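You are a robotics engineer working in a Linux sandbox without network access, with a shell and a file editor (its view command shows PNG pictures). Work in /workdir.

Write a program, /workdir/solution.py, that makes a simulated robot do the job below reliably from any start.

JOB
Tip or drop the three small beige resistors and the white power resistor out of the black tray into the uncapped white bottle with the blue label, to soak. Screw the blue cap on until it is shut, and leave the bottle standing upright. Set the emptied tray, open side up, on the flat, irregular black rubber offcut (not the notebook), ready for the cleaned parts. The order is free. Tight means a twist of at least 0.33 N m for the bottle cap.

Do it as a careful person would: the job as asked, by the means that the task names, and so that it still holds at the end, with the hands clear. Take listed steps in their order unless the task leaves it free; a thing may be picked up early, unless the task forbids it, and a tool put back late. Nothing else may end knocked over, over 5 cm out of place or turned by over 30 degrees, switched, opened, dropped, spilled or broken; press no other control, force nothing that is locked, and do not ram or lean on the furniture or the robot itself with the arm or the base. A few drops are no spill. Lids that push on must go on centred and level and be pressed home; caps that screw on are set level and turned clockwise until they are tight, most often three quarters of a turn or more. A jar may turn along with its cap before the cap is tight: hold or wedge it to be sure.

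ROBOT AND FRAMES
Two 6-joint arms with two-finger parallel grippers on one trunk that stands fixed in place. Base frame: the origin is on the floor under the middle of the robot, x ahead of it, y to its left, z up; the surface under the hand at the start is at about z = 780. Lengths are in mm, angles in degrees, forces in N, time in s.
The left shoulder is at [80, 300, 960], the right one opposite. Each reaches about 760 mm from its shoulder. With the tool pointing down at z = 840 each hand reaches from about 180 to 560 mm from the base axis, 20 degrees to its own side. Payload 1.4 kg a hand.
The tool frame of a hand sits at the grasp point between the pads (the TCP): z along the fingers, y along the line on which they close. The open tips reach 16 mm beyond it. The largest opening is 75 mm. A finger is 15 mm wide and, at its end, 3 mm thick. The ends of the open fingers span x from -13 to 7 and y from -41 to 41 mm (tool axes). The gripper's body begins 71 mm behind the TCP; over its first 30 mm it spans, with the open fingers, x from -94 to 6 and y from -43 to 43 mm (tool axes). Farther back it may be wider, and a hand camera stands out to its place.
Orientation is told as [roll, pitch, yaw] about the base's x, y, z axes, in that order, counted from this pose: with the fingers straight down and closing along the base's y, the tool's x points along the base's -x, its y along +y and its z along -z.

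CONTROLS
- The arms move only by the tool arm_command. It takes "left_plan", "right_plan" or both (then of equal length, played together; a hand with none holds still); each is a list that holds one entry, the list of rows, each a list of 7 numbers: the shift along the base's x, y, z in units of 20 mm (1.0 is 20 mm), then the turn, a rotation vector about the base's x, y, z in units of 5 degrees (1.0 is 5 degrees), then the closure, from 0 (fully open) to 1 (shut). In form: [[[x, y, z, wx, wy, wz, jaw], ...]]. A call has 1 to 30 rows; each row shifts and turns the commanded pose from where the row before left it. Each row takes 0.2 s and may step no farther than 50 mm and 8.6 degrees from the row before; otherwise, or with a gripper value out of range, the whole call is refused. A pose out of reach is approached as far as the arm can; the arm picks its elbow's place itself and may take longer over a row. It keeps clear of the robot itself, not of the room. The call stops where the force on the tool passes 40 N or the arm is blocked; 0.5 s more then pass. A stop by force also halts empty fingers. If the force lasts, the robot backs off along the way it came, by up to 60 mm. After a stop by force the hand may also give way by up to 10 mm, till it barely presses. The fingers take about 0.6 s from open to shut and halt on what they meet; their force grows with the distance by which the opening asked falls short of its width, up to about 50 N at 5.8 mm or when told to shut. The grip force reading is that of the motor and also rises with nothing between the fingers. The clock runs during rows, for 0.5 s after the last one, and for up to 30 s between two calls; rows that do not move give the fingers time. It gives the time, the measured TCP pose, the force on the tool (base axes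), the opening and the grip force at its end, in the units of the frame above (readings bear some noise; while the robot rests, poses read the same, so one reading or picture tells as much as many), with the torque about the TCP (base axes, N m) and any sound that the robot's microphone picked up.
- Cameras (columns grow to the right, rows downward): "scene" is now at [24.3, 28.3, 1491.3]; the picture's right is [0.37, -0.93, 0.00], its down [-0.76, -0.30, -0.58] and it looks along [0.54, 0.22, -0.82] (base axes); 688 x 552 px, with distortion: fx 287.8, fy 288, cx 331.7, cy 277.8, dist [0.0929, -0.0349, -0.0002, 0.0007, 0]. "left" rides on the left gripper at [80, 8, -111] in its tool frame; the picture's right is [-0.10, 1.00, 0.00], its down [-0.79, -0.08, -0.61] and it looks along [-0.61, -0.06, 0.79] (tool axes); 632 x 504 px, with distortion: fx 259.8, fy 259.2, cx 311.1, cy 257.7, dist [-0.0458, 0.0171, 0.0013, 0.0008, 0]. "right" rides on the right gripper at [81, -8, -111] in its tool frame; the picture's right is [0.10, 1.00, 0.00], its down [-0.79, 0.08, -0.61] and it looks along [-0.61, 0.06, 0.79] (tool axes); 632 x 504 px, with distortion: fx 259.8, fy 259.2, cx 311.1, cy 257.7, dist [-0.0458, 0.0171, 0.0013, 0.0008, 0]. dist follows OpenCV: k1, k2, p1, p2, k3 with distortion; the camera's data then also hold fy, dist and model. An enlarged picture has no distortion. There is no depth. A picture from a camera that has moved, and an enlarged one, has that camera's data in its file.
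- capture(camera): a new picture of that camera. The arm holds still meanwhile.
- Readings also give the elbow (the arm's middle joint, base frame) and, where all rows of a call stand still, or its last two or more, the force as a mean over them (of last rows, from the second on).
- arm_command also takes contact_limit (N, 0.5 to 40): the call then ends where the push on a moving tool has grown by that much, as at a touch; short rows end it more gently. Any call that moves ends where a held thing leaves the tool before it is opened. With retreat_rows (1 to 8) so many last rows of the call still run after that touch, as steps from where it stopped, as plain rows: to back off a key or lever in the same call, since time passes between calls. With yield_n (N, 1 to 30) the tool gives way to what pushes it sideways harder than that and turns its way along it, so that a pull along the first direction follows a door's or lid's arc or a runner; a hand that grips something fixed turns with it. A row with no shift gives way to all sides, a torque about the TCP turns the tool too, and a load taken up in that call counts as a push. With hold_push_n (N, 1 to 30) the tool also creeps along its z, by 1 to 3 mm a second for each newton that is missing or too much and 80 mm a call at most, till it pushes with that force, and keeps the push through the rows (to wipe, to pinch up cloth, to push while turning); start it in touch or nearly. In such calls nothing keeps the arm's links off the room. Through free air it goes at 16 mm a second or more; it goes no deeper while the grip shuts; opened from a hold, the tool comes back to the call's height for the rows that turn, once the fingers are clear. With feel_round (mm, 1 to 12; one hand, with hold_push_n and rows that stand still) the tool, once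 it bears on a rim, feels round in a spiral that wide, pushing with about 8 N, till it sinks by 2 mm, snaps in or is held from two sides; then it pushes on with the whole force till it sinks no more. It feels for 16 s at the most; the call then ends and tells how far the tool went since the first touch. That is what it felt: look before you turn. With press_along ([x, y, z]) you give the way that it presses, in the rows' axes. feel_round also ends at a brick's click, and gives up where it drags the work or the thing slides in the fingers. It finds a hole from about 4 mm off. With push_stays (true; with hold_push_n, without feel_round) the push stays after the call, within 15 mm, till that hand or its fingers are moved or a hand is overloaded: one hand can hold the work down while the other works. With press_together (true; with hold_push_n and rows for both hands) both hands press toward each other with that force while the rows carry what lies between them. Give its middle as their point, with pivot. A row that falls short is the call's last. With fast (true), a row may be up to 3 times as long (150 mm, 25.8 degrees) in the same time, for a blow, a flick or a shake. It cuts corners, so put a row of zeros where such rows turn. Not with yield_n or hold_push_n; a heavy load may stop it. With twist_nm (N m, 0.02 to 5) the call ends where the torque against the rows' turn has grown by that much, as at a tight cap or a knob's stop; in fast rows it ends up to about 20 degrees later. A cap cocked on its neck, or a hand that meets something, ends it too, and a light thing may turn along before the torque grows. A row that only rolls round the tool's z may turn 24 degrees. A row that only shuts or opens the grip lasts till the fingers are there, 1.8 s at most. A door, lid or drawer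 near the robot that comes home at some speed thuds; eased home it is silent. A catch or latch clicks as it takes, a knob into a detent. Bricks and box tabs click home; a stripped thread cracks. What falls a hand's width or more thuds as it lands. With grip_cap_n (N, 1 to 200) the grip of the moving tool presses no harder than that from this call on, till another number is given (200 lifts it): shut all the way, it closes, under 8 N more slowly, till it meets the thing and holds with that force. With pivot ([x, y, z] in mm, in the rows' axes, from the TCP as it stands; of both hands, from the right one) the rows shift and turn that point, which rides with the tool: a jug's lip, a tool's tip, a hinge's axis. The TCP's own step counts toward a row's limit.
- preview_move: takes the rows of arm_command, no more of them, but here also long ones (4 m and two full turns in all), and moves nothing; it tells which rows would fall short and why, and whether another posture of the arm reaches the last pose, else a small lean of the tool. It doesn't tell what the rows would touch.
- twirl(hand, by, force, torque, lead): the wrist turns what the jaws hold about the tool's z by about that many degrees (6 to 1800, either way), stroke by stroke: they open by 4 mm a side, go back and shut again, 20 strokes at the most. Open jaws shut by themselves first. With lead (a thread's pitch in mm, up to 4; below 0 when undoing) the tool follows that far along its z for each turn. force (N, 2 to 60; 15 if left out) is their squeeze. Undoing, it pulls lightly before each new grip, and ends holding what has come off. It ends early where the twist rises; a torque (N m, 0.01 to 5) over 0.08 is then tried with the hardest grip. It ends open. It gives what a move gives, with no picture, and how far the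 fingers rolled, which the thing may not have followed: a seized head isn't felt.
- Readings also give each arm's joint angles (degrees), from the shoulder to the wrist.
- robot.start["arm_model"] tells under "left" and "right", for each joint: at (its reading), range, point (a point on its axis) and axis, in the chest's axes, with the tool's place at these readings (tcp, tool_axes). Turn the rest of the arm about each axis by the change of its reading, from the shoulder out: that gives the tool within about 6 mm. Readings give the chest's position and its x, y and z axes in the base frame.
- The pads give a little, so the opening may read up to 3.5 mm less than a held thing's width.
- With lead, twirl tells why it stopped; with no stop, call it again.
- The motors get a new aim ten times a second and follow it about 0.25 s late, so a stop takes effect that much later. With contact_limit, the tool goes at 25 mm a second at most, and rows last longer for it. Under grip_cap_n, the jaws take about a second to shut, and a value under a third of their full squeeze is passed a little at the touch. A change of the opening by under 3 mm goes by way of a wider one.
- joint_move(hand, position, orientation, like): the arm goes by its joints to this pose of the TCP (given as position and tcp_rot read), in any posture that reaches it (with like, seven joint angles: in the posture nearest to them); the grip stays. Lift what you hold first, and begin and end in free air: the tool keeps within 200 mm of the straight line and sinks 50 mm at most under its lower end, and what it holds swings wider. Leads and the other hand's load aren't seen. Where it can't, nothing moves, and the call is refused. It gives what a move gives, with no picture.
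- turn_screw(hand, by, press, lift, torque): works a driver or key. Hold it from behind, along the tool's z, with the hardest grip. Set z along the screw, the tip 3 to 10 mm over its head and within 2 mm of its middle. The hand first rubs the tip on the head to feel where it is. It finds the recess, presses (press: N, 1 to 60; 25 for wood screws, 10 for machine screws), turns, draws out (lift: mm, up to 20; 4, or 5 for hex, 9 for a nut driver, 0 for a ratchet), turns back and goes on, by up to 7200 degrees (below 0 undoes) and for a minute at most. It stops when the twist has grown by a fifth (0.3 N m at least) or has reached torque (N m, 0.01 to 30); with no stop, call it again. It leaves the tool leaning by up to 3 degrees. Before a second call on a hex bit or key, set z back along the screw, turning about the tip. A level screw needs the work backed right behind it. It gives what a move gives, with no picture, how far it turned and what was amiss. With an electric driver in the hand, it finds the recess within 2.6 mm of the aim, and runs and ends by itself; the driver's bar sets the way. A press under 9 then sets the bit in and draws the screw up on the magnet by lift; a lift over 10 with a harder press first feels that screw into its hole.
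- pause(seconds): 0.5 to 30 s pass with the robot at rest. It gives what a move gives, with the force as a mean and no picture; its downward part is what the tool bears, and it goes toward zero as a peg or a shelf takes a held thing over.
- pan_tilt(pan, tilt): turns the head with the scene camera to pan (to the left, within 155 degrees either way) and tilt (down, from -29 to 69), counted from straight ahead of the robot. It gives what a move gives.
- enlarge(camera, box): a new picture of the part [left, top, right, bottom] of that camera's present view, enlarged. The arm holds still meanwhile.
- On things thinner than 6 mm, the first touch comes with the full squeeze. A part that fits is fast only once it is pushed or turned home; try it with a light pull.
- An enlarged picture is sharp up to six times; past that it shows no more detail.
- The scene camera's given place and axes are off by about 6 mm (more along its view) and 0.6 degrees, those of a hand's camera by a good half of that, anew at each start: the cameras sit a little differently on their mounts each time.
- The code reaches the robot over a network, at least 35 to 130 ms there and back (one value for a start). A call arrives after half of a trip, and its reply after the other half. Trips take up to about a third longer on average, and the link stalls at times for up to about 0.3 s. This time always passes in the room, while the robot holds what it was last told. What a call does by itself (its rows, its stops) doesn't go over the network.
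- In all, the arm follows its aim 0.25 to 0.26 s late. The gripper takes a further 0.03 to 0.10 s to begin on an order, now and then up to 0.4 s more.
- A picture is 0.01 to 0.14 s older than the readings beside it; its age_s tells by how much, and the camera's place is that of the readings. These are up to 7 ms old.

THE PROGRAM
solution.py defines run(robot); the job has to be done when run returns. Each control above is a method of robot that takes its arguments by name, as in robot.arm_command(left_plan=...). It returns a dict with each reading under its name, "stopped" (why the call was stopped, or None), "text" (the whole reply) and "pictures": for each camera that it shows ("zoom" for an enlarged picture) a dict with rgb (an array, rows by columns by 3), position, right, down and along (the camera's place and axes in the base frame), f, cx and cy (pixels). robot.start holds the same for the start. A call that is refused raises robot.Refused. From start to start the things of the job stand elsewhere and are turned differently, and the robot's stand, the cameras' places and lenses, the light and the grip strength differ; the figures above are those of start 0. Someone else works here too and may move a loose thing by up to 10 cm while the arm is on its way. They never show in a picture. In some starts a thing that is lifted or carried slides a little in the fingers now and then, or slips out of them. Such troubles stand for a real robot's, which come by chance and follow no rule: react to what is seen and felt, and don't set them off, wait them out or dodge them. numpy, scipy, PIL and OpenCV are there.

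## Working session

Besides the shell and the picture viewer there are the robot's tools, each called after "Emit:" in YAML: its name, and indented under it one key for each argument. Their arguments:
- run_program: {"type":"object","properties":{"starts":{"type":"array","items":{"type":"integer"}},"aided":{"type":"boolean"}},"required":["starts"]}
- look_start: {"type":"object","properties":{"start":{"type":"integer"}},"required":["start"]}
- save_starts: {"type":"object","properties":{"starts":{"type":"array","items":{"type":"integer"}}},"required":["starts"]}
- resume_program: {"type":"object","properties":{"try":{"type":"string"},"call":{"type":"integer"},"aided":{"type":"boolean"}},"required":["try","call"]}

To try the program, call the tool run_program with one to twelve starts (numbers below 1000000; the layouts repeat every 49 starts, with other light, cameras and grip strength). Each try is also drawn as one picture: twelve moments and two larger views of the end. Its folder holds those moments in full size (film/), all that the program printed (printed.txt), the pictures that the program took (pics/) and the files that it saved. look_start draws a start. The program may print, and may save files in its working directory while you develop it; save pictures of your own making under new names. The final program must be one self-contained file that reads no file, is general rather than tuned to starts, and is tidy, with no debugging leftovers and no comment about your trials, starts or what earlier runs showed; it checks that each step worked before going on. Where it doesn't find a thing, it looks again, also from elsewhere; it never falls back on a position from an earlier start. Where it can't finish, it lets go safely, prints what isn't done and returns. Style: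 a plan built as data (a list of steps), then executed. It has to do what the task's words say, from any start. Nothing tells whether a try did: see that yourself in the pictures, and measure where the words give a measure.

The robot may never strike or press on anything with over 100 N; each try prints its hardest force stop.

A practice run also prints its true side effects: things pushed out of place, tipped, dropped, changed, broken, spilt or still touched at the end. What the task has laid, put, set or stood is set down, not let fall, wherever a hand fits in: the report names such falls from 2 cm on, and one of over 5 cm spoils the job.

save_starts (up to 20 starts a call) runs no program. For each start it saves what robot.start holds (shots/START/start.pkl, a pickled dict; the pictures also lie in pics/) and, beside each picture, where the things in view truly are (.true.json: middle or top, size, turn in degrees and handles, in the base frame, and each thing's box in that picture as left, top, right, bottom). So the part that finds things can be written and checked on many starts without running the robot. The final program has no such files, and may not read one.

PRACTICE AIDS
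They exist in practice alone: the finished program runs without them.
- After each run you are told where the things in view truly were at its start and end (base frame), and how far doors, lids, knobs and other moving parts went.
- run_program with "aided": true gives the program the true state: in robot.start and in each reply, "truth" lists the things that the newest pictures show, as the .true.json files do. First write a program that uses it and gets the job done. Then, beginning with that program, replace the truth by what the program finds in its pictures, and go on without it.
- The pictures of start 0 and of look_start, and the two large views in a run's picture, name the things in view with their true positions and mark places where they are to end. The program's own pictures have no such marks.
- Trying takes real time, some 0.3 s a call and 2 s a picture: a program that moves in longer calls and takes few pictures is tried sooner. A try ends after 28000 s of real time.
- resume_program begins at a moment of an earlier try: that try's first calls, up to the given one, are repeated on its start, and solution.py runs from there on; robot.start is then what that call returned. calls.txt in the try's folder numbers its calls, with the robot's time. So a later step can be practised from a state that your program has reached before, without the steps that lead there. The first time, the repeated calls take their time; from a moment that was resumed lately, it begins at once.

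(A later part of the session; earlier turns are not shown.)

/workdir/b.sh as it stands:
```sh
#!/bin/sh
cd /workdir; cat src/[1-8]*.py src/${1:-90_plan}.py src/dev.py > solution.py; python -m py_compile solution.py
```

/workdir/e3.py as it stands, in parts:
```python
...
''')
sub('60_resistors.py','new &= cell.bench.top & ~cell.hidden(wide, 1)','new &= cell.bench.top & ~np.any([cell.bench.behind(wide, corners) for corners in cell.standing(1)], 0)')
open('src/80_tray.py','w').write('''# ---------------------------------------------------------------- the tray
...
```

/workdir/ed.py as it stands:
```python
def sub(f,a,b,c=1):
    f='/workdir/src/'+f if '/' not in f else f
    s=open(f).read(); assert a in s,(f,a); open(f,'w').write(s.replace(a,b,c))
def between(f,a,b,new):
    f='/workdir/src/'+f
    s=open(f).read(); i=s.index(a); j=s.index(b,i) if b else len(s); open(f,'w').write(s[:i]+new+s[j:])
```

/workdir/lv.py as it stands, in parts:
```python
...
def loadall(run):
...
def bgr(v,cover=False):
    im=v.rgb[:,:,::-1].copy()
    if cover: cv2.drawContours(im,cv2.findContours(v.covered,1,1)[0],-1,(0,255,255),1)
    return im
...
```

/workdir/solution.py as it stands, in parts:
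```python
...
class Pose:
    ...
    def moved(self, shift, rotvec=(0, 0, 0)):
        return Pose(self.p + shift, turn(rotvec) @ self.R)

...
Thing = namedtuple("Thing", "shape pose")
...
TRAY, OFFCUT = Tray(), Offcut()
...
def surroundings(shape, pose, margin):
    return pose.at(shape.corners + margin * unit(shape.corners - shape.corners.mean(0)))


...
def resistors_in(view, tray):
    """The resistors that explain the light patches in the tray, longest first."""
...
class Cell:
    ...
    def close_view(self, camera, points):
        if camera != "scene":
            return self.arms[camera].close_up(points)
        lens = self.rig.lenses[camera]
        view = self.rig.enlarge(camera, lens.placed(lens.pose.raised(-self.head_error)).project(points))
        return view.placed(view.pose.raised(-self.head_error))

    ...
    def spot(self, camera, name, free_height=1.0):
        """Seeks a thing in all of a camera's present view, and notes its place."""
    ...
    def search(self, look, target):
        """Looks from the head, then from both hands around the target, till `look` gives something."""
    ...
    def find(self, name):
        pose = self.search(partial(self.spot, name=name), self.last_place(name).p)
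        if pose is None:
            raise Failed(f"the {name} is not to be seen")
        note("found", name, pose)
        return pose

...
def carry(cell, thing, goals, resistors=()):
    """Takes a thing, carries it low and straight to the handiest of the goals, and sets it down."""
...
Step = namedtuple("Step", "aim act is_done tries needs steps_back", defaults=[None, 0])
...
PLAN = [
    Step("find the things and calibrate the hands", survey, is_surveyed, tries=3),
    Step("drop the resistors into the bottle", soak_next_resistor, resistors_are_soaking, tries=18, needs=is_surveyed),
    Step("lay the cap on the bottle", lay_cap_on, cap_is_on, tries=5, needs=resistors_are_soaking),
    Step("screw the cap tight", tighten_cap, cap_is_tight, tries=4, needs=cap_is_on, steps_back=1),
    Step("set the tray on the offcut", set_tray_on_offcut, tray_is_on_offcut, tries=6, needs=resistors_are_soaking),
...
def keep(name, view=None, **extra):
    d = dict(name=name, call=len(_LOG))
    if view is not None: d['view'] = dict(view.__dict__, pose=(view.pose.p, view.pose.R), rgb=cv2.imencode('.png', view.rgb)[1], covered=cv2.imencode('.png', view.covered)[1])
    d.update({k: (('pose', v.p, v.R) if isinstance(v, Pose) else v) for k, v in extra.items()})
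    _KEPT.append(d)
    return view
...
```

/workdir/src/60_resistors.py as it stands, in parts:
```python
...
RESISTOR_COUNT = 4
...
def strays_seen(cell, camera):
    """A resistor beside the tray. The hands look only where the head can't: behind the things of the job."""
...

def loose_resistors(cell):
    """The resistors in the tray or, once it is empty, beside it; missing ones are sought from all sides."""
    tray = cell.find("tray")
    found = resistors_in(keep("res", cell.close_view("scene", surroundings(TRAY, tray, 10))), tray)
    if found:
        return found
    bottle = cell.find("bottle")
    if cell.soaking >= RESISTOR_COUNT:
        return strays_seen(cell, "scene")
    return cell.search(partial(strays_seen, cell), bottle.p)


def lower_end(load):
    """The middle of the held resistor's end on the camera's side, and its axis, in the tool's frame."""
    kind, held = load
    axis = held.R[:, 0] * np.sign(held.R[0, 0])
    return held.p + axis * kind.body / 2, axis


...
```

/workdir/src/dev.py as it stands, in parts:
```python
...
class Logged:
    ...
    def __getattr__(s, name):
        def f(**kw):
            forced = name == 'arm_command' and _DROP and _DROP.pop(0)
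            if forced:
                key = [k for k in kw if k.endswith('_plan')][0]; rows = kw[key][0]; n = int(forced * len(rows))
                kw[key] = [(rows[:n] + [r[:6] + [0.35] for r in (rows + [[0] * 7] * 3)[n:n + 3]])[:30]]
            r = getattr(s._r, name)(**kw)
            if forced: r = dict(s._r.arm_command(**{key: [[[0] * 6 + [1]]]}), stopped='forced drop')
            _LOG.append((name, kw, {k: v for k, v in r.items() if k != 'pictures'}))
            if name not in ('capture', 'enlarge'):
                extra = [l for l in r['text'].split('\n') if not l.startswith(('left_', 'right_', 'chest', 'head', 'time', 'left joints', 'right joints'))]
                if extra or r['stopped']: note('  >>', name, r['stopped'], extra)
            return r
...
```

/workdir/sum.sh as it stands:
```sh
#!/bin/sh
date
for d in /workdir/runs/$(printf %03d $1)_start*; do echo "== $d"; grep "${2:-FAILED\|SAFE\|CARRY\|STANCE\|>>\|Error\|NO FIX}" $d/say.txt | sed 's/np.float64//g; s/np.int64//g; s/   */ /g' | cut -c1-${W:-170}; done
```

```bash
cd /workdir && ./sum.sh 25 '>>\|FAILED\|SAFE\|AGAIN\|NO FIX' | cut -c1-220; grep -n -B14 -A14 '>>' runs/025_start265/say.txt | cut -c1-220 | head -80
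```

```text
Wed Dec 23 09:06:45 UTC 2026
== /workdir/runs/025_start205
[299] >> arm_command forced drop []
[299] FAILED the left hand was stopped: forced drop
[434] FAILED the cap does not go over the bottle's neck
[559] FAILED the cap does not go over the bottle's neck
[701] FAILED the cap does not go over the bottle's neck
[850] FAILED the cap does not go over the bottle's neck
== /workdir/runs/025_start207
[278] >> arm_command forced drop []
[278] FAILED the left hand was stopped: forced drop
== /workdir/runs/025_start217
[135] >> arm_command forced drop []
[135] FAILED the right hand was stopped: forced drop
== /workdir/runs/025_start246
== /workdir/runs/025_start249
== /workdir/runs/025_start250
== /workdir/runs/025_start251
[284] AGAIN [-3.3 -1.3 -5.2 -0.4 0.8 -0.1]
== /workdir/runs/025_start262
== /workdir/runs/025_start265
[153] >> arm_command stopped in row 1 (right hand): the force on the tool passed its limit at 40 N (the readings are from after the stop); the commanded pose is now the m
[154] >> pause None ['stops so far: 1, the hardest at 40 N']
[155] >> arm_command None ['stops so far: 1, the hardest at 40 N']
[159] >> arm_command None ['stops so far: 1, the hardest at 40 N']
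[160] >> arm_command None ['stops so far: 1, the hardest at 40 N']
[161] >> pause None ['stops so far: 1, the hardest at 40 N']
[163] >> arm_command None ['stops so far: 1, the hardest at 40 N']
[164] >> pause None ['stops so far: 1, the hardest at 40 N']
[167] >> arm_command None ['stops so far: 1, the hardest at 40 N']
[168] >> pause None ['stops so far: 1, the hardest at 40 N']
[170] >> arm_command None ['stops so far: 1, the hardest at 40 N']
[171] >> pause None ['stops so far: 1, the hardest at 40 N']
[173] >> arm_command None ['stops so far: 1, the hardest at 40 N']
[174] >> pause None ['stops so far: 1, the hardest at 40 N']
[176] >> arm_command None ['stops so far: 1, the hardest at 40 N']
[177] >> arm_command None ['stops so far: 1, the hardest at 40 N']
[178] >> arm_command None ['stops so far: 1, the hardest at 40 N']
[179] >> arm_command None ['stops so far: 1, the hardest at 40 N']
[192] >> arm_command None ['stops so far: 1, the hardest at 40 N']
[193] >> arm_command None ['stops so far: 1, the hardest at 40 N']
[194] >> pause None ['stops so far: 1, the hardest at 40 N']
[197] >> arm_command None ['stops so far: 1, the hardest at 40 N']
[198] >> arm_command None ['stops so far: 1, the hardest at 40 N']
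[199] >> pause None ['stops so far: 1, the hardest at 40 N']
[202] >> arm_command None ['stops so far: 1, the hardest at 40 N']
[203] >> arm_command None ['stops so far: 1, the hardest at 40 N']
[204] >> arm_command None ['stops so far: 1, the hardest at 40 N']
[205] >> pause None ['stops so far: 1, the hardest at 40 N']
[206] >> arm_command None ['stops so far: 1, the hardest at 40 N']
[210] >> arm_command None ['stops so far: 1, the hardest at 40 N']
[211] >> arm_command None ['stops so far: 1, the hardest at 40 N']
[212] >> pause None ['stops so far: 1, the hardest at 40 N']
[214] >> arm_command None ['stops so far: 1, the hardest at 40 N']
[215] >> pause None ['stops so far: 1, the hardest at 40 N']
[218] >> arm_command None ['stops so far: 1, the hardest at 40 N']
[219] >> pause None ['stops so far: 1, the hardest at 40 N']
[221] >> arm_command None ['stops so far: 1, the hardest at 40 N']
[222] >> arm_command None ['stops so far: 1, the hardest at 40 N']
[223] >> pause None ['stops so far: 1, the hardest at 40 N']
[225] >> arm_command None ['stops so far: 1, the hardest at 40 N']
[226] >> pause None ['stops so far: 1, the hardest at 40 N']
[228] >> arm_command None ['stops so far: 1, the hardest at 40 N']
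[229] >> arm_command None ['stops so far: 1, the hardest at 40 N']
[230] >> arm_command None ['stops so far: 1, the hardest at 40 N']
[231] >> arm_command None ['stops so far: 1, the hardest at 40 N']
[244] >> arm_command None ['stops so far: 1, the hardest at 40 N']
[245] >> arm_command None ['stops so far: 1, the hardest at 40 N']
[246] >> pause None ['stops so far: 1, the hardest at 40 N']
[249] >> arm_command None ['stops so far: 1, the hardest at 40 N']
[250] >> arm_command None ['stops so far: 1, the hardest at 40 N']
[251] >> arm_command None ['stops so far: 1, the hardest at 40 N']
[252] >> pause None ['stops so far: 1, the hardest at 40 N']
[255] >> arm_command None ['stops so far: 1, the hardest at 40 N']
[256] >> arm_command None ['stops so far: 1, the hardest at 40 N']
[257] >> arm_command None ['stops so far: 1, the hardest at 40 N']
[258] >> arm_command None ['stops so far: 1, the hardest at 40 N']
[259] >> arm_command None ['stops so far: 1, the hardest at 40 N']
[260] >> pause None ['stops so far: 1, the hardest at 40 N']
[261] >> arm_command None ['stops so far: 1, the hardest at 40 N']
[265] >> arm_command None ['stops so far: 1, the hardest at 40 N']
[266] >> arm_command None ['stops so far: 1, the hardest at 40 N']
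[267] >> pause None ['stops so far: 1, the hardest at 40 N']
[269] >> arm_command None ['stops so far: 1, the hardest at 40 N']
[270] >> pause None ['stops so far: 1, the hardest at 40 N']
[273] >> arm_command None ['stops so far: 1, the hardest at 40 N']
[274] >> pause None ['stops so far: 1, the hardest at 40 N']
[276] >> arm_command None ['stops so far: 1, the hardest at 40 N']
[277] >> arm_command None ['stops so far: 1, the hardest at 40 N']
[278] >> pause None ['stops so far: 1, the hardest at 40 N']
[280] >> arm_command None ['stops so far: 1, the hardest at 40 N']
[281] >> pause None ['stops so far: 1, the hardest at 40 N']
[283] >> arm_command None ['stops so far: 1, the hardest at 40 N']
[284] >> arm_command None ['stops so far: 1, the hardest at 40 N']
[285] >> arm_command None ['stops so far: 1, the hardest at 40 N']
[286] >> arm_command None ['stops so far: 1, the hardest at 40 N']
[325] >> arm_command None ['stops so far: 1, the hardest at 40 N']
[326] >> arm_command None ['stops so far: 1, the hardest at 40 N']
[327] >> pause None ['stops so far: 1, the hardest at 40 N']
[330] >> arm_command None ['stops so far: 1, the hardest at 40 N']
[331] >> arm_command None ['stops so far: 1, the hardest at 40 N']
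[332] >> pause None ['stops so far: 1, the hardest at 40 N']
[335] >> arm_command None ['stops so far: 1, the hardest at 40 N']
[336] >> arm_command None ['stops so far: 1, the hardest at 40 N']
[337] >> arm_command None ['stops so far: 1, the hardest at 40 N']
[338] >> arm_command None ['stops so far: 1, the hardest at 40 N']
[339] >> pause None ['stops so far: 1, the hardest at 40 N']
[340] >> arm_command None ['stops so far: 1, the hardest at 40 N']
[342] >> arm_command None ['stops so far: 1, the hardest at 40 N']
[343] >> pause None ['stops so far: 1, the hardest at 40 N']
[345] >> arm_command None ['stops so far: 1, the hardest at 40 N']
[346] >> pause None ['stops so far: 1, the hardest at 40 N']
[349] >> arm_command None ['stops so far: 1, the hardest at 40 N']
[350] >> pause None ['stops so far: 1, the hardest at 40 N']
[353] >> arm_command None ['stops so far: 1, the hardest at 40 N']
[354] >> arm_command None ['stops so far: 1, the hardest at 40 N']
[355] >> pause None ['stops so far: 1, the hardest at 40 N']
[358] >> arm_command None ['stops so far: 1, the hardest at 40 N']
[359] >> arm_command None ['stops so far: 1, the hardest at 40 N']
[365] >> arm_command None ['stops so far: 1, the hardest at 40 N']
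[366] >> arm_command None ['stops so far: 1, the hardest at 40 N']
[367] >> arm_command None ['stops so far: 1, the hardest at 40 N']
[368] >> pause None ['stops so far: 1, the hardest at 40 N']
[370] >> arm_command None ['stops so far: 1, the hardest at 40 N']
[371] >> arm_command None ['stops so far: 1, the hardest at 40 N']
[372] >> pause None ['stops so far: 1, the hardest at 40 N']
[374] >> arm_command None ['stops so far: 1, the hardest at 40 N']
[375] >> pause None ['stops so far: 1, the hardest at 40 N']
[377] >> arm_command None ['stops so far: 1, the hardest at 40 N']
[378] >> arm_command None ['stops so far: 1, the hardest at 40 N']
[379] >> arm_command None ['stops so far: 1, the hardest at 40 N']
[380] >> arm_command None ['stops so far: 1, the hardest at 40 N']
[381] >> arm_command None ['stops so far: 1, the hardest at 40 N']
[382] >> pause None ['stops so far: 1, the hardest at 40 N']
[384] >> arm_command None ['stops so far: 1, the hardest at 40 N']
[385] >> pause None ['stops so far: 1, the hardest at 40 N']
[387] >> arm_command None ['stops so far: 1, the hardest at 40 N']
[388] >> arm_command None ['stops so far: 1, the hardest at 40 N']
[389] >> arm_command None ['stops so far: 1, the hardest at 40 N']
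[390] >> arm_command None ['stops so far: 1, the hardest at 40 N']
[391] >> arm_command None ['stops so far: 1, the hardest at 40 N']
[392] >> arm_command None ['stops so far: 1, the hardest at 40 N']
[393] >> arm_command None ['stops so far: 1, the hardest at 40 N']
[394] >> arm_command None ['stops so far: 1, the hardest at 40 N']
[395] >> arm_command None ['stops so far: 1, the hardest at 40 N']
[396] >> arm_command None ['stops so far: 1, the hardest at 40 N']
[397] >> arm_command None ['stops so far: 1, the hardest at 40 N']
[398] >> arm_command None ['stops so far: 1, the hardest at 40 N']
[399] >> arm_command None ['stops so far: 1, the hardest at 40 N']
[400] >> arm_command None ['stops so far: 1, the hardest at 40 N']
[401] >> arm_command None ['stops so far: 1, the hardest at 40 N']
[402] >> arm_command None ['stops so far: 1, the hardest at 40 N']
[403] >> pause None ['stops so far: 1, the hardest at 40 N']
[405] >> arm_command None ['stops so far: 1, the hardest at 40 N']
[406] >> arm_command None ['stops so far: 1, the hardest at 40 N']
[407] >> arm_command None ['stops so far: 1, the hardest at 40 N']
[408] >> arm_command None ['stops so far: 1, the hardest at 40 N']
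[409] >> arm_command None ['stops so far: 1, the hardest at 40 N']
[410] >> arm_command None ['stops so far: 1, the hardest at 40 N']
[411] >> arm_command None ['stops so far: 1, the hardest at 40 N']
[412] >> arm_command None ['stops so far: 1, the hardest at 40 N']
[413] >> arm_command None ['stops so far: 1, the hardest at 40 N']
[414] >> arm_command None ['stops so far: 1, the hardest at 40 N']
[415] >> arm_command None ['stops so far: 1, the hardest at 40 N']
[416] >> arm_command None ['stops so far: 1, the hardest at 40 N']
[417] >> arm_command None ['stops so far: 1, the hardest at 40 N']
[418] >> arm_command None ['stops so far: 1, the hardest at 40 N']
[419] >> pause None ['stops so far: 1, the hardest at 40 N']
[421] >> arm_command None ['stops so far: 1, the hardest at 40 N']
[422] >> arm_command None ['stops so far: 1, the hardest at 40 N']
[423] >> arm_command None ['stops so far: 1, the hardest at 40 N']
[424] >> arm_command None ['stops so far: 1, the hardest at 40 N']
[425] >> arm_command None ['stops so far: 1, the hardest at 40 N']
[426] >> arm_command None ['stops so far: 1, the hardest at 40 N']
[427] >> arm_command None ['stops so far: 1, the hardest at 40 N']
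[428] >> arm_command None ['stops so far: 1, the hardest at 40 N']
[429] >> arm_command None ['stops so far: 1, the hardest at 40 N']
[430] >> arm_command None ['stops so far: 1, the hardest at 40 N']
[431] >> arm_command None ['stops so far: 1, the hardest at 40 N']
[432] >> arm_command None ['stops so far: 1, the hardest at 40 N']
[433] >> arm_command None ['stops so far: 1, the hardest at 40 N']
[434] >> arm_command None ['stops so far: 1, the hardest at 40 N']
[435] >> pause None ['stops so far: 1, the hardest at 40 N']
[437] >> arm_command None ['stops so far: 1, the hardest at 40 N']
[438] >> arm_command None ['stops so far: 1, the hardest at 40 N']
[439] >> arm_command None ['stops so far: 1, the hardest at 40 N']
[440] >> arm_command None ['stops so far: 1, the hardest at 40 N']
[441] >> arm_command None ['stops so far: 1, the hardest at 40 N']
[442] >> arm_command None ['stops so far: 1, the hardest at 40 N']
[443] >> arm_command None ['stops so far: 1, the hardest at 40 N']
[444] >> arm_command None ['stops so far: 1, the hardest at 40 N']
[445] >> arm_command None ['stops so far: 1, the hardest at 40 N']
[446] >> arm_command None ['stops so far: 1, the hardest at 40 N']
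[447] >> arm_command None ['stops so far: 1, the hardest at 40 N']
[448] >> arm_command None ['stops so far: 1, the hardest at 40 N']
[449] >> pause None ['stops so far: 1, the hardest at 40 N']
[452] >> arm_command None ['stops so far: 1, the hardest at 40 N']
[453] >> arm_command None ['stops so far: 1, the hardest at 40 N']
[454] >> arm_command None ['stops so far: 1, the hardest at 40 N']
[455] >> arm_command None ['stops so far: 1, the hardest at 40 N']
[456] >> arm_command None ['stops so far: 1, the hardest at 40 N']
[457] >> arm_command None ['stops so far: 1, the hardest at 40 N']
[474] >> arm_command None ['stops so far: 1, the hardest at 40 N']
[475] >> arm_command None ['stops so far: 1, the hardest at 40 N']
[476] >> pause None ['stops so far: 1, the hardest at 40 N']
[479] >> arm_command None ['stops so far: 1, the hardest at 40 N']
[480] >> pause None ['stops so far: 1, the hardest at 40 N']
[483] >> arm_command None ['stops so far: 1, the hardest at 40 N']
[484] >> arm_command None ['stops so far: 1, the hardest at 40 N']
[485] >> arm_command None ['stops so far: 1, the hardest at 40 N']
[486] >> arm_command None ['stops so far: 1, the hardest at 40 N']
[487] >> arm_command None ['stops so far: 1, the hardest at 40 N']
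[488] >> pause None ['stops so far: 1, the hardest at 40 N']
[489] >> arm_command None ['stops so far: 1, the hardest at 40 N']
[491] >> arm_command None ['stops so far: 1, the hardest at 40 N']
[492] >> pause None ['stops so far: 1, the hardest at 40 N']
[495] >> arm_command None ['stops so far: 1, the hardest at 40 N']
[496] >> arm_command None ['stops so far: 1, the hardest at 40 N']
[497] >> arm_command None ['stops so far: 1, the hardest at 40 N']
[498] >> arm_command None ['stops so far: 1, the hardest at 40 N']
[499] >> arm_command None ['stops so far: 1, the hardest at 40 N']
== /workdir/runs/025_start268
== /workdir/runs/025_start272
== /workdir/runs/025_start283
143-[141]    route right 0 -3.0 [-51.3  22.  110.8  49.7  92.1  25.8]
144-[144]    match 0.74 [0, 0, 0]
145-[144]    fix right [-0.4 -0.7  0.4 -0.2  0.1 -0.1]
146-[145]    examine right small resistor [-0.3 -0.3  0.3 -0.1  0.3 -0.2] 1.0
147-[146]    go [-0.2 -0.7  0.2 -0.3  0.1  0. ]
148-[146]    settle [-0.2 -0.7  0.2 -0.3  0.1  0. ]
149-[148]    match 0.75 [0, 0, 0]
150-[148]    fix right [ 0.   0.8 -0.3  0.2 -0.1  0.1]
151-[149]    examine right small resistor [-0.1  0.2  0.2 -0.   0.3  0.1] 1.0
152-[149]    settle [-0.1 -1.3  0.8 -0.5  0.4  0. ]
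153-[150]    settle [ 0.7 -0.4  0.7 -0.1  0.2  0. ]
154-[151]    go [-0.2  0.4 -0.4 -0.1  0.3  0. ]
155-[151]    settle [-0.2  0.4 -1.4 -0.1  0.3  0. ]
156-[152]    settle [ 0.9 -0.2  0.4 -0.2 -0.1  0. ]
157:[153]   >> arm_command stopped in row 1 (right hand): the force on the tool passed its limit at 40 N (the readings are from after the stop); the commanded pose is now the measured one ['stops so far: 1, the hardest a
158:[154]   >> pause None ['stops so far: 1, the hardest at 40 N']
159-[154] gripped small resistor 7.9 47.1 [-0.1  0.3 -2.1 -0.3  0.2  0.1]
160:[155]   >> arm_command None ['stops so far: 1, the hardest at 40 N']
161-[155]    go [-0.8  0.3  2.1 -0.2 -0.1 -0. ]
162-[156]    in hand 7.9 [ 4.5  0.1 14.9] [-0.7  0.1 -0.7 -0.   0.7  0.1] 1.0
163-[158]    examine scene bottle [ 0.2 -4.   0.8 -0.5 -0.2  0. ] 0.95
164-[158]    route right 9 -1.54 [ 30.9 -21.  171.8 -59.  123.7  -0.9]
165:[159]   >> arm_command None ['stops so far: 1, the hardest at 40 N']
166-[159]    route right 0 -13.24 [ 45.    4.6 151.8 -64.8 137.8  -0.9]
167:[160]   >> arm_command None ['stops so far: 1, the hardest at 40 N']
168:[161]   >> pause None ['stops so far: 1, the hardest at 40 N']
169-[162]    gauge bottle [-0.7  1.4 -4.1  0.4  0.   0. ] 0.92
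170:[163]   >> arm_command None ['stops so far: 1, the hardest at 40 N']
171-[163]    go [-1.  -0.2  1.5  0.4 -0.2  0.2]
172-[163]    settle [-1.  -0.2  1.5  0.4 -0.2  0.2]
173:[164]   >> pause None ['stops so far: 1, the hardest at 40 N']
174-[165]    gauge bottle [ 1.3  0.6  0.2 -0.1  0.3 -0. ] 0.98
175-[166]    in hand 7.9 [ 4.7  0.1 14.6] [ 0.2 -0.  -0.3  0.   0.7  0. ] 1.0
176-[166]    off [ 1.3  0.7  1.7  0.3 -0.6  0.1]
177-[166]    COMPARE small resistor true [-2. -1. 30.] true-seen [-0.8 -0.1 -0.2] 88 0
178:[167]   >> arm_command None ['stops so far: 1, the hardest at 40 N']
179-[167]    go [ 0.3 -1.1 -0.   0.  -0.1  0. ]
180-[167]    settle [ 0.3 -1.1 -0.   0.  -0.1  0. ]
181:[168]   >> pause None ['stops so far: 1, the hardest at 40 N']
182-[169]    gauge bottle [ 0.1 -0.2 -0.5 -0.  -0.   0. ] 0.96
183-[169]    off [ 0.4 -1.1 -0.4  0.  -0.2 -0.1]
184-[169]    COMPARE small resistor true [-2.  1. 14.] true-seen [-1.7 -0.1 -0.4] 88 0
185-[169]    settle [ 0.4 -1.1 -0.4  0.  -0.2 -0.1]
186:[170]   >> arm_command None ['stops so far: 1, the hardest at 40 N']
187-[170]    settle [ 0.4  0.   0.9  0.3 -0.2  0.3]
188:[171]   >> pause None ['stops so far: 1, the hardest at 40 N']
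189-[172]    gauge bottle [-0.1 -0.2 -0.   0.   0.   0. ] 0.96
190-[172]    off [ 0.4 -0.3  0.9  0.3 -0.2  0.2]
191-[172]    COMPARE small resistor true [-2.  -0.1 12. ] true-seen [-1.6 -0.2 -1.1] 88 0
192:[173]   >> arm_command None ['stops so far: 1, the hardest at 40 N']
193-[173]    go [-0.9  0.4  0.6  0.1 -0.   0. ]
194:[174]   >> pause None ['stops so far: 1, the hardest at 40 N']
195-[175]    gauge bottle [ 1.  -1.  -0.1  0.   0.  -0. ] 0.97
196-[175] off in [ 0.3 -0.7  0.9  0.1  0.   0. ] 7.9 4.88
197-[175]    COMPARE small resistor true [-1. -0.  4.] true-seen [-0.7 -0.6 -1.3] 88 0
198:[176]   >> arm_command None ['stops so far: 1, the hardest at 40 N']
199:[177]   >> arm_command None ['stops so far: 1, the hardest at 40 N']
200-[177]    route right 0 -10.91 [47.5  0.  85.  60.  90.   0. ]
201:[178]   >> arm_command None ['stops so far: 1, the hardest at 40 N']
202:[179]   >> arm_command None ['stops so far: 1, the hardest at 40 N']
203-[180]    dark tray [(array([ 216., -532.]), 0.73), (array([ 801., -385.]), 0.55), (array([ 693., -316.]), 0.54), (array([ 705., -358.]), 0.52)]
204-[181]    examine scene tray [-1.   0.2  0.  -0.   0.  -1.7] 0.66
205-[182]    examine scene tray [-4.6 -0.1  0.  -0.   0.  -0.5] 0.66
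206-[183]    examine scene tray [-2.2 -6.6  0.1 -0.1 -0.1 -2.4] 0.37
207-[184]    examine scene tray [-2.8 -4.2  0.2 -0.   0.  -2. ] 0.45
208-[185]    examine scene tray [ 4.6  1.2  0.1 -0.1 -0.1 -2.3] 0.4
209-[186]    examine scene tray [-5.1  1.4 -0.1 -0.1  0.1 -2. ] 0.43
210-[187]    examine scene tray [-5.  -3.7  0.1 -0.3 -0.4 -0.3] 0.14
211-[188]    examine scene tray [ 2.8 -0.6 -0.4  0.9  0.8 12.8] 0.2
212-[188] found tray <[ 215.1 -531.8  780. ] x[0.98, 0.18, -0.0] z[0.0, 0.0, 1.0]>
213-[189]    resistor power resistor 1.0 Fit(pose=<[ 153.5 -556.3  789.1] x[-0.16, 0.99, 0.0] z[0.0, -0.0, 1.0]>, support=np.float64(0.16521739130434782))
214-[189]    resistor small resistor 1.0 Fit(pose=<[ 196.7 -535.8  788.5] x[-0.19, 0.98, 0.0] z[-0.0, -0.0, 1.0]>, support=np.float64(0.75))
215-[189]    resistor small resistor 1.0 Fit(pose=<[ 172.3 -540.2  788.6] x[-0.19, 0.98, 0.0] z[-0.0, -0.0, 1.0]>, support=np.float64(0.9836065573770492))
216-[189]    resistor small resistor 0.97 Fit(pose=<[ 145.8 -527.9  788.6] x[-0.43, 0.9, 0.0] z[0.0, -0.0, 1.0]>, support=np.float64(0.4262295081967213))
217-[189]    resistor small resistor 1.0 Fit(pose=<[ 156.  -569.5  788.6] x[-0.18, 0.98, 0.0] z[0.0, -0.0, 1.0]>, support=np.float64(0.18333333333333332))
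218-[189]    resistor small resistor 0.99 Fit(pose=<[ 158.7 -552.7  788.6] x[0.99, 0.17, 0.0] z[-0.0, -0.0, 1.0]>, support=np.float64(0.15942028985507245))
219-[189]    resistor small resistor 0.91 Fit(pose=<[ 170.4 -563.4  788.6] x[-0.99, 0.14, 0.0] z[0.0, -0.0, 1.0]>, support=np.float64(0.4626865671641791))
220-[189] LOOSE [array([ 196.7, -535.8,  788.5]), array([ 172.3, -540.2,  788.6])] 2
221-[189] 08:47:30 49 ACT drop the resistors into the bottle
222-[191]    examine scene bottle [ 0.4 -4.2  0.7 -0.5 -0.3  0. ] 0.95
```

```bash
cd /workdir && sed -i "s/if extra or r\['stopped'\]:/extra = [l for l in extra if not l.startswith('stops so far')]\n                if extra or r['stopped']:/" src/dev.py && python - <<'EOF'
from lv import *
D=loadall('25.265')
for i in range(149,157):
    n,kw,r=D['log'][i-1]
    if 'right_position' in r: print(i,n,r['right_position'],r['right_contact_force'],r['right_gripper_width'],[(t['name'][:7],t['centre']) for t in r.get('truth',[]) if 'resistor' in t['name'] or 'screw tray' in t['name']])
L=D['kept']
ks=[i for i,l in enumerate(L) if l['call'] in(180,189)]
print([(k,L[k]['name']) for k in ks])
cv2.imwrite('v/a.png',np.hstack([cv2.resize(bgr(L[k]['view']),(688,552)) for k in ks]))
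EOF
grep -h "found tray" runs/02[0-5]_*/say.txt | sed 's/.*<\[ *//; s/\].*//' | awk '{printf "%d %d\n", $1/20, $2/20}' | sort -n | uniq | head -12 | awk '{print $1*20,$2*20}' | tr '\n' ';'
```

```text
150 arm_command [250.0, -517.0, 814.1] [1.1, -2.7, -0.5] 19.8 [('small r', [176.0, -532.0, 788.0]), ('small r', [201.0, -527.0, 788.0]), ('small r', [250.0, -517.0, 788.0]), ('power r', [438.0, -96.0, 814.0]), ('screw t', [221.0, -523.0, 788.0])]
151 arm_command [250.8, -517.6, 802.2] [-2.2, 1.3, 2.3] 19.8 [('small r', [176.0, -532.0, 788.0]), ('small r', [201.0, -527.0, 788.0]), ('small r', [250.0, -517.0, 788.0]), ('power r', [438.0, -96.0, 814.0]), ('screw t', [221.0, -523.0, 788.0])]
152 arm_command [249.6, -517.0, 800.4] [1.0, -0.8, 0.2] 19.8 [('small r', [176.0, -532.0, 788.0]), ('small r', [201.0, -527.0, 788.0]), ('small r', [250.0, -517.0, 788.0]), ('power r', [438.0, -96.0, 814.0]), ('screw t', [221.0, -523.0, 788.0])]
153 arm_command [250.8, -517.1, 803.0] [-2.1, 0.8, 0.7] 7.9 [('small r', [173.0, -532.0, 788.0]), ('small r', [198.0, -527.0, 788.0]), ('small r', [251.0, -517.0, 790.0]), ('power r', [438.0, -96.0, 814.0]), ('screw t', [216.0, -523.0, 788.0])]
154 pause [250.7, -517.5, 802.9] [-0.3, -0.5, -0.6] 7.9 [('small r', [173.0, -532.0, 788.0]), ('small r', [198.0, -527.0, 788.0]), ('small r', [251.0, -517.0, 790.0]), ('power r', [438.0, -96.0, 814.0]), ('screw t', [216.0, -523.0, 788.0])]
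155 arm_command [251.7, -518.2, 830.9] [-0.6, 0.6, -2.1] 7.9 [('small r', [173.0, -532.0, 788.0]), ('small r', [198.0, -527.0, 788.0]), ('small r', [251.0, -519.0, 818.0]), ('power r', [438.0, -96.0, 814.0]), ('screw t', [216.0, -523.0, 788.0])]
[(91, 'scene'), (100, 'res')]
200 -520;220 -440;220 -460;240 -380;240 -400;260 -360;260 -380;260 -400;280 -260;280 -320;280 -360;280 -380;
```

View /workdir/v/a.png

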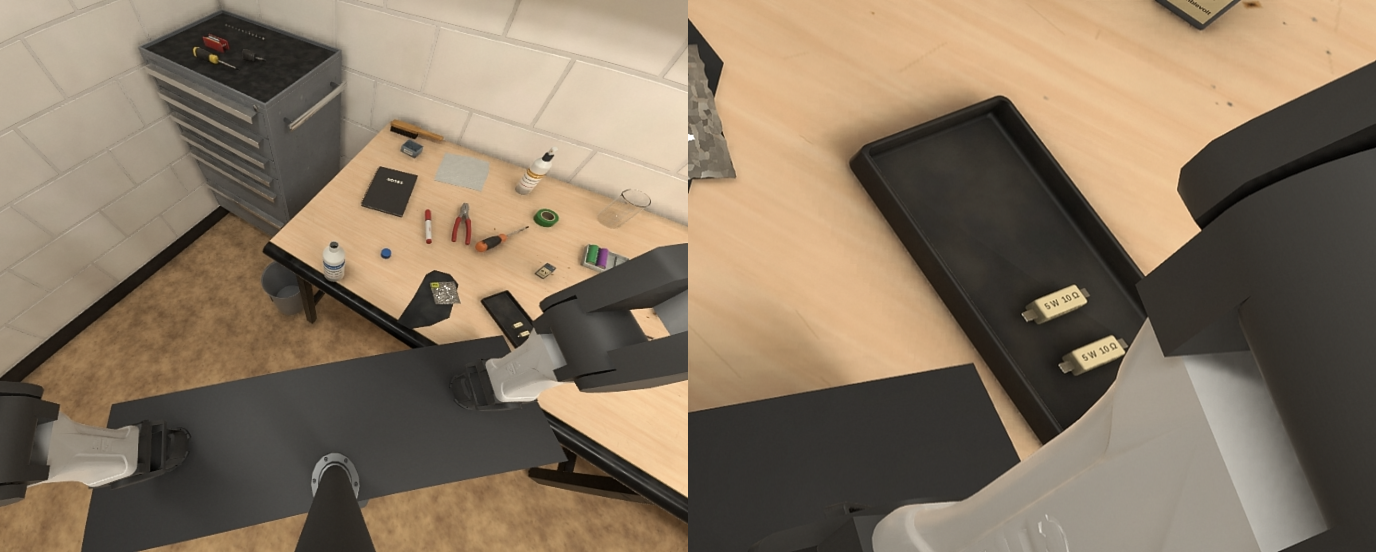

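```bash
cd /workdir && python - <<'EOF'
from ed import *
between('60_resistors.py','def loose_resistors','def lower_end','''def seen_in_tray(cell, camera):
    tray = cell.places["tray"] if camera == "scene" else cell.spot(camera, "tray")
    return resistors_in(keep("res", cell.close_view(camera, surroundings(TRAY, tray, 10))), tray) if tray else []


def loose_resistors(cell):
    """The resistors in the tray or, once it is empty, beside it; missing ones are sought from all sides."""
    tray = cell.find("tray")
    found = seen_in_tray(cell, "scene")
    if found:
        return found
    bottle = cell.find("bottle")
    if cell.soaking >= RESISTOR_COUNT:
        return strays_seen(cell, "scene")
    return cell.search(partial(seen_in_tray, cell), tray.p) or cell.search(partial(strays_seen, cell), bottle.p)


''')
EOF
./b.sh; cat >> solution.py <<'EOF'
_SH = []
def _shift(cell):
    tray = cell.find("tray"); res = seen_in_tray(cell, "scene"); _SH.append(1)
    k = int(cell.rig.lenses["scene"].focal[0] * 10) % 2
    shift = {True: [(-35, -25, 0), (-55, -55, 0)], False: [(-45, -80, 0), (-20, -100, 0)]}[bool(tray.p[1] < -490)][k]
    print("SHIFT", shift, carry(cell, Thing(TRAY, tray), [tray.moved(np.array(shift, float))], res))
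PLAN.insert(1, Step("shift", _shift, lambda cell: bool(_SH), 2))
EOF
python -m py_compile solution.py
```

```text
(no output)
```

Emit:
run_program:
  starts: [265,314,363,268,317,366]
  aided: true

```text
start 265: the program ran to its end; ended at 1096 s after 801 calls; force stops 0; side effects: none; picture: runs/026_start265/film.png
truly, at the start (base frame, mm): small resistor middle [176.0, -532.0, 788.0], turned -79.0 degrees; alcohol bottle middle [441.0, -82.0, 852.0], turned -123.0 degrees; small resistor middle [201.0, -527.0, 788.0], turned -79.0 degrees; small resistor middle [250.0, -517.0, 788.0], turned -79.0 degrees; power resistor middle [226.0, -522.0, 789.0], turned -79.0 degrees; screw tray middle [221.0, -523.0, 788.0], turned -79.0 degrees; antistatic rubber offcut middle [300.0, -343.0, 781.0], turned -135.0 degrees; nine volt battery middle [333.0, -671.0, 804.0], turned -147.0 degrees; blackened fuse middle [120.0, -827.0, 783.0], turned -35.0 degrees; lithium cell middle [364.0, -834.0, 794.0], turned -131.0 degrees; lithium cell middle [348.0, -853.0, 794.0], turned -131.0 degrees; cell tray middle [339.0, -863.0, 788.0], turned -131.0 degrees; cross screwdriver middle [474.0, -629.0, 795.0], turned -73.0 degrees; empty antistatic bag middle [321.0, -385.0, 784.0], turned -97.0 degrees; circuit board middle [163.0, -926.0, 787.0], turned -141.0 degrees; glass fuse middle [57.0, -905.0, 783.0], turned -65.0 degrees
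truly, at the end (base frame, mm): small resistor middle [437.0, -94.0, 793.0], turned 172.0 degrees; alcohol bottle middle [439.0, -84.0, 852.0], turned -124.0 degrees; screw tray middle [301.0, -325.0, 793.0], turned -134.0 degrees; antistatic rubber offcut middle [300.0, -343.0, 781.0], turned -135.0 degrees
truly, parts that move: spray button slides from 0 (shut) to 6 (open) mm: -0 at the start, -0 to -0 on the way, -0 at the end
SHIFT (-35, -25, 0) True
Done. Both hands felt a twist of at least 0.49 N m on the cap.

start 314: the program ran to its end; ended at 645 s after 475 calls; force stops 0; side effects: none; picture: runs/026_start314/film.png
truly, at the start (base frame, mm): small resistor middle [176.0, -532.0, 788.0], turned -79.0 degrees; alcohol bottle middle [441.0, -82.0, 852.0], turned -123.0 degrees; small resistor middle [201.0, -527.0, 788.0], turned -79.0 degrees; small resistor middle [250.0, -517.0, 788.0], turned -79.0 degrees; power resistor middle [226.0, -522.0, 789.0], turned -79.0 degrees; screw tray middle [221.0, -523.0, 788.0], turned -79.0 degrees; antistatic rubber offcut middle [300.0, -343.0, 781.0], turned -135.0 degrees; nine volt battery middle [333.0, -671.0, 804.0], turned -147.0 degrees; blackened fuse middle [120.0, -827.0, 783.0], turned -35.0 degrees; lithium cell middle [364.0, -834.0, 794.0], turned -131.0 degrees; lithium cell middle [348.0, -853.0, 794.0], turned -131.0 degrees; cell tray middle [339.0, -863.0, 788.0], turned -131.0 degrees; cross screwdriver middle [474.0, -629.0, 795.0], turned -73.0 degrees; empty antistatic bag middle [321.0, -385.0, 784.0], turned -97.0 degrees; glass fuse middle [57.0, -905.0, 783.0], turned -65.0 degrees; pliers middle [553.0, -540.0, 788.0], turned -27.0 degrees
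truly, at the end (base frame, mm): small resistor middle [449.0, -88.0, 802.0], turned 67.0 degrees; alcohol bottle middle [436.0, -86.0, 852.0], turned -125.0 degrees; small resistor middle [443.0, -78.0, 788.0], turned 23.0 degrees; small resistor middle [456.0, -93.0, 794.0], turned 73.0 degrees; power resistor middle [434.0, -88.0, 802.0], turned 119.0 degrees; screw tray middle [303.0, -325.0, 793.0], turned -134.0 degrees; antistatic rubber offcut middle [300.0, -343.0, 781.0], turned -135.0 degrees
truly, parts that move: spray button slides from 0 (shut) to 6 (open) mm: -0 at the start, -0 to -0 on the way, -0 at the end
Trying to shift: the tray is no longer seen where it was.
Done. Both hands felt a twist of at least 0.61 N m on the cap.

start 363: the program ran to its end; ended at 1488 s after 984 calls; force stops 0; side effects: none; picture: runs/026_start363/film.png
truly, at the start (base frame, mm): small resistor middle [176.0, -532.0, 788.0], turned -79.0 degrees; alcohol bottle middle [441.0, -82.0, 852.0], turned -123.0 degrees; small resistor middle [201.0, -527.0, 788.0], turned -79.0 degrees; small resistor middle [250.0, -517.0, 788.0], turned -79.0 degrees; power resistor middle [226.0, -522.0, 789.0], turned -79.0 degrees; screw tray middle [221.0, -523.0, 788.0], turned -79.0 degrees; antistatic rubber offcut middle [300.0, -343.0, 781.0], turned -135.0 degrees; nine volt battery middle [333.0, -671.0, 804.0], turned -147.0 degrees; blackened fuse middle [120.0, -827.0, 783.0], turned -35.0 degrees; lithium cell middle [364.0, -834.0, 794.0], turned -131.0 degrees; lithium cell middle [348.0, -853.0, 794.0], turned -131.0 degrees; cell tray middle [339.0, -863.0, 788.0], turned -131.0 degrees; cross screwdriver middle [474.0, -629.0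, 795.0], turned -73.0 degrees; empty antistatic bag middle [321.0, -385.0, 784.0], turned -97.0 degrees; circuit board middle [163.0, -926.0, 787.0], turned -141.0 degrees; glass fuse middle [57.0, -905.0, 783.0], turned -65.0 degrees
truly, at the end (base frame, mm): small resistor middle [262.0, -298.0, 793.0], turned -134.0 degrees; alcohol bottle middle [438.0, -86.0, 852.0], turned -124.0 degrees; screw tray middle [302.0, -326.0, 793.0], turned -134.0 degrees; antistatic rubber offcut middle [300.0, -343.0, 781.0], turned -135.0 degrees
truly, parts that move: spray button slides from 0 (shut) to 6 (open) mm: -0 at the start, -0 to -0 on the way, -0 at the end
SHIFT (-55, -55, 0) True
Trying to drop the resistors into the bottle: the fingers did not get down beside the small resistor.
Not done: only 3 of the 4 resistors were seen to go into the bottle.

start 268: the program ran to its end; ended at 958 s after 685 calls; force stops 0; side effects: none; picture: runs/026_start268/film.png
truly, at the start (base frame, mm): small resistor middle [221.0, -418.0, 788.0], turned -165.0 degrees; alcohol bottle middle [419.0, -26.0, 852.0], turned 16.0 degrees; screw tray middle [232.0, -461.0, 788.0], turned -165.0 degrees; antistatic rubber offcut middle [303.0, -269.0, 781.0], turned -135.0 degrees; empty antistatic bag middle [325.0, -311.0, 784.0], turned -97.0 degrees; bottle cap middle [481.0, -184.0, 787.0], turned -135.0 degrees; marker pen middle [566.0, -346.0, 789.0], turned -17.0 degrees; pliers middle [557.0, -466.0, 788.0], turned -27.0 degrees; cross screwdriver middle [478.0, -554.0, 795.0], turned -73.0 degrees; notebook middle [754.0, -264.0, 786.0], turned -122.0 degrees; insulating tape middle [528.0, -717.0, 789.0], turned -135.0 degrees
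truly, at the end (base frame, mm): small resistor middle [432.0, -17.0, 788.0], turned 114.0 degrees; alcohol bottle middle [415.0, -24.0, 852.0], turned 15.0 degrees; small resistor middle [433.0, -16.0, 797.0], turned 114.0 degrees; small resistor middle [415.0, -43.0, 788.0], turned -179.0 degrees; power resistor middle [413.0, -26.0, 801.0], turned 157.0 degrees; screw tray middle [304.0, -255.0, 794.0], turned -135.0 degrees; antistatic rubber offcut middle [303.0, -269.0, 781.0], turned -135.0 degrees; circuit board middle [163.0, -856.0, 787.0], turned -141.0 degrees
truly, parts that move: spray button slides from 0 (shut) to 6 (open) mm: -0 at the start, -0 to -0 on the way, -0 at the end
SHIFT (-45, -80, 0) True
Done. Both hands felt a twist of at least 0.46 N m on the cap.

start 317: the program ran to its end; ended at 953 s after 693 calls; force stops 0; side effects: none; picture: runs/026_start317/film.png
truly, at the start (base frame, mm): small resistor middle [221.0, -418.0, 788.0], turned -165.0 degrees; alcohol bottle middle [419.0, -26.0, 852.0], turned 16.0 degrees; screw tray middle [232.0, -461.0, 788.0], turned -165.0 degrees; antistatic rubber offcut middle [303.0, -269.0, 781.0], turned -135.0 degrees; empty antistatic bag middle [325.0, -311.0, 784.0], turned -97.0 degrees; bottle cap middle [481.0, -184.0, 787.0], turned -135.0 degrees; marker pen middle [566.0, -346.0, 789.0], turned -17.0 degrees; pliers middle [557.0, -466.0, 788.0], turned -27.0 degrees; cross screwdriver middle [478.0, -554.0, 795.0], turned -73.0 degrees; notebook middle [754.0, -264.0, 786.0], turned -122.0 degrees
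truly, at the end (base frame, mm): small resistor middle [427.0, -21.0, 793.0], turned -114.0 degrees; alcohol bottle middle [422.0, -25.0, 852.0], turned 11.0 degrees; small resistor middle [416.0, -7.0, 788.0], turned -160.0 degrees; small resistor middle [427.0, -35.0, 788.0], turned -144.0 degrees; power resistor middle [407.0, -26.0, 814.0], turned 178.0 degrees; screw tray middle [303.0, -256.0, 794.0], turned -135.0 degrees; antistatic rubber offcut middle [303.0, -269.0, 781.0], turned -135.0 degrees; circuit board middle [163.0, -856.0, 787.0], turned -141.0 degrees
truly, parts that move: spray button slides from 0 (shut) to 6 (open) mm: -0 at the start, -0 to -0 on the way, -0 at the end
SHIFT (-45, -80, 0) True
Done. Both hands felt a twist of at least 0.49 N m on the cap.

start 366: the program ran to its end; ended at 1184 s after 902 calls; force stops 0; side effects: none; picture: runs/026_start366/film.png
truly, at the start (base frame, mm): small resistor middle [221.0, -418.0, 788.0], turned -165.0 degrees; alcohol bottle middle [419.0, -26.0, 852.0], turned 16.0 degrees; screw tray middle [232.0, -461.0, 788.0], turned -165.0 degrees; antistatic rubber offcut middle [303.0, -269.0, 781.0], turned -135.0 degrees; empty antistatic bag middle [325.0, -311.0, 784.0], turned -97.0 degrees; bottle cap middle [481.0, -184.0, 787.0], turned -135.0 degrees; marker pen middle [566.0, -346.0, 789.0], turned -17.0 degrees; pliers middle [557.0, -466.0, 788.0], turned -27.0 degrees; cross screwdriver middle [478.0, -554.0, 795.0], turned -73.0 degrees; notebook middle [754.0, -264.0, 786.0], turned -122.0 degrees
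truly, at the end (base frame, mm): small resistor middle [424.0, -16.0, 788.0], turned -77.0 degrees; alcohol bottle middle [420.0, -24.0, 852.0], turned 16.0 degrees; small resistor middle [432.0, -25.0, 797.0], turned -101.0 degrees; small resistor middle [437.0, -34.0, 788.0], turned -125.0 degrees; power resistor middle [407.0, -25.0, 813.0], turned -177.0 degrees; screw tray middle [307.0, -251.0, 793.0], turned -136.0 degrees; antistatic rubber offcut middle [303.0, -269.0, 781.0], turned -135.0 degrees; circuit board middle [163.0, -856.0, 787.0], turned -141.0 degrees
truly, parts that move: spray button slides from 0 (shut) to 6 (open) mm: -0 at the start, -0 to -0 on the way, -0 at the end
SHIFT (-45, -80, 0) True
Trying to drop the resistors into the bottle: the fingers did not get down beside the small resistor.
Trying to drop the resistors into the bottle: the small resistor is not seen between the fingers.
Trying to set the tray on the offcut: the tray is no longer seen where it was.
Trying to set the tray on the offcut: the tray is no longer seen where it was.
Done. Both hands felt a twist of at least 0.56 N m on the cap.
```

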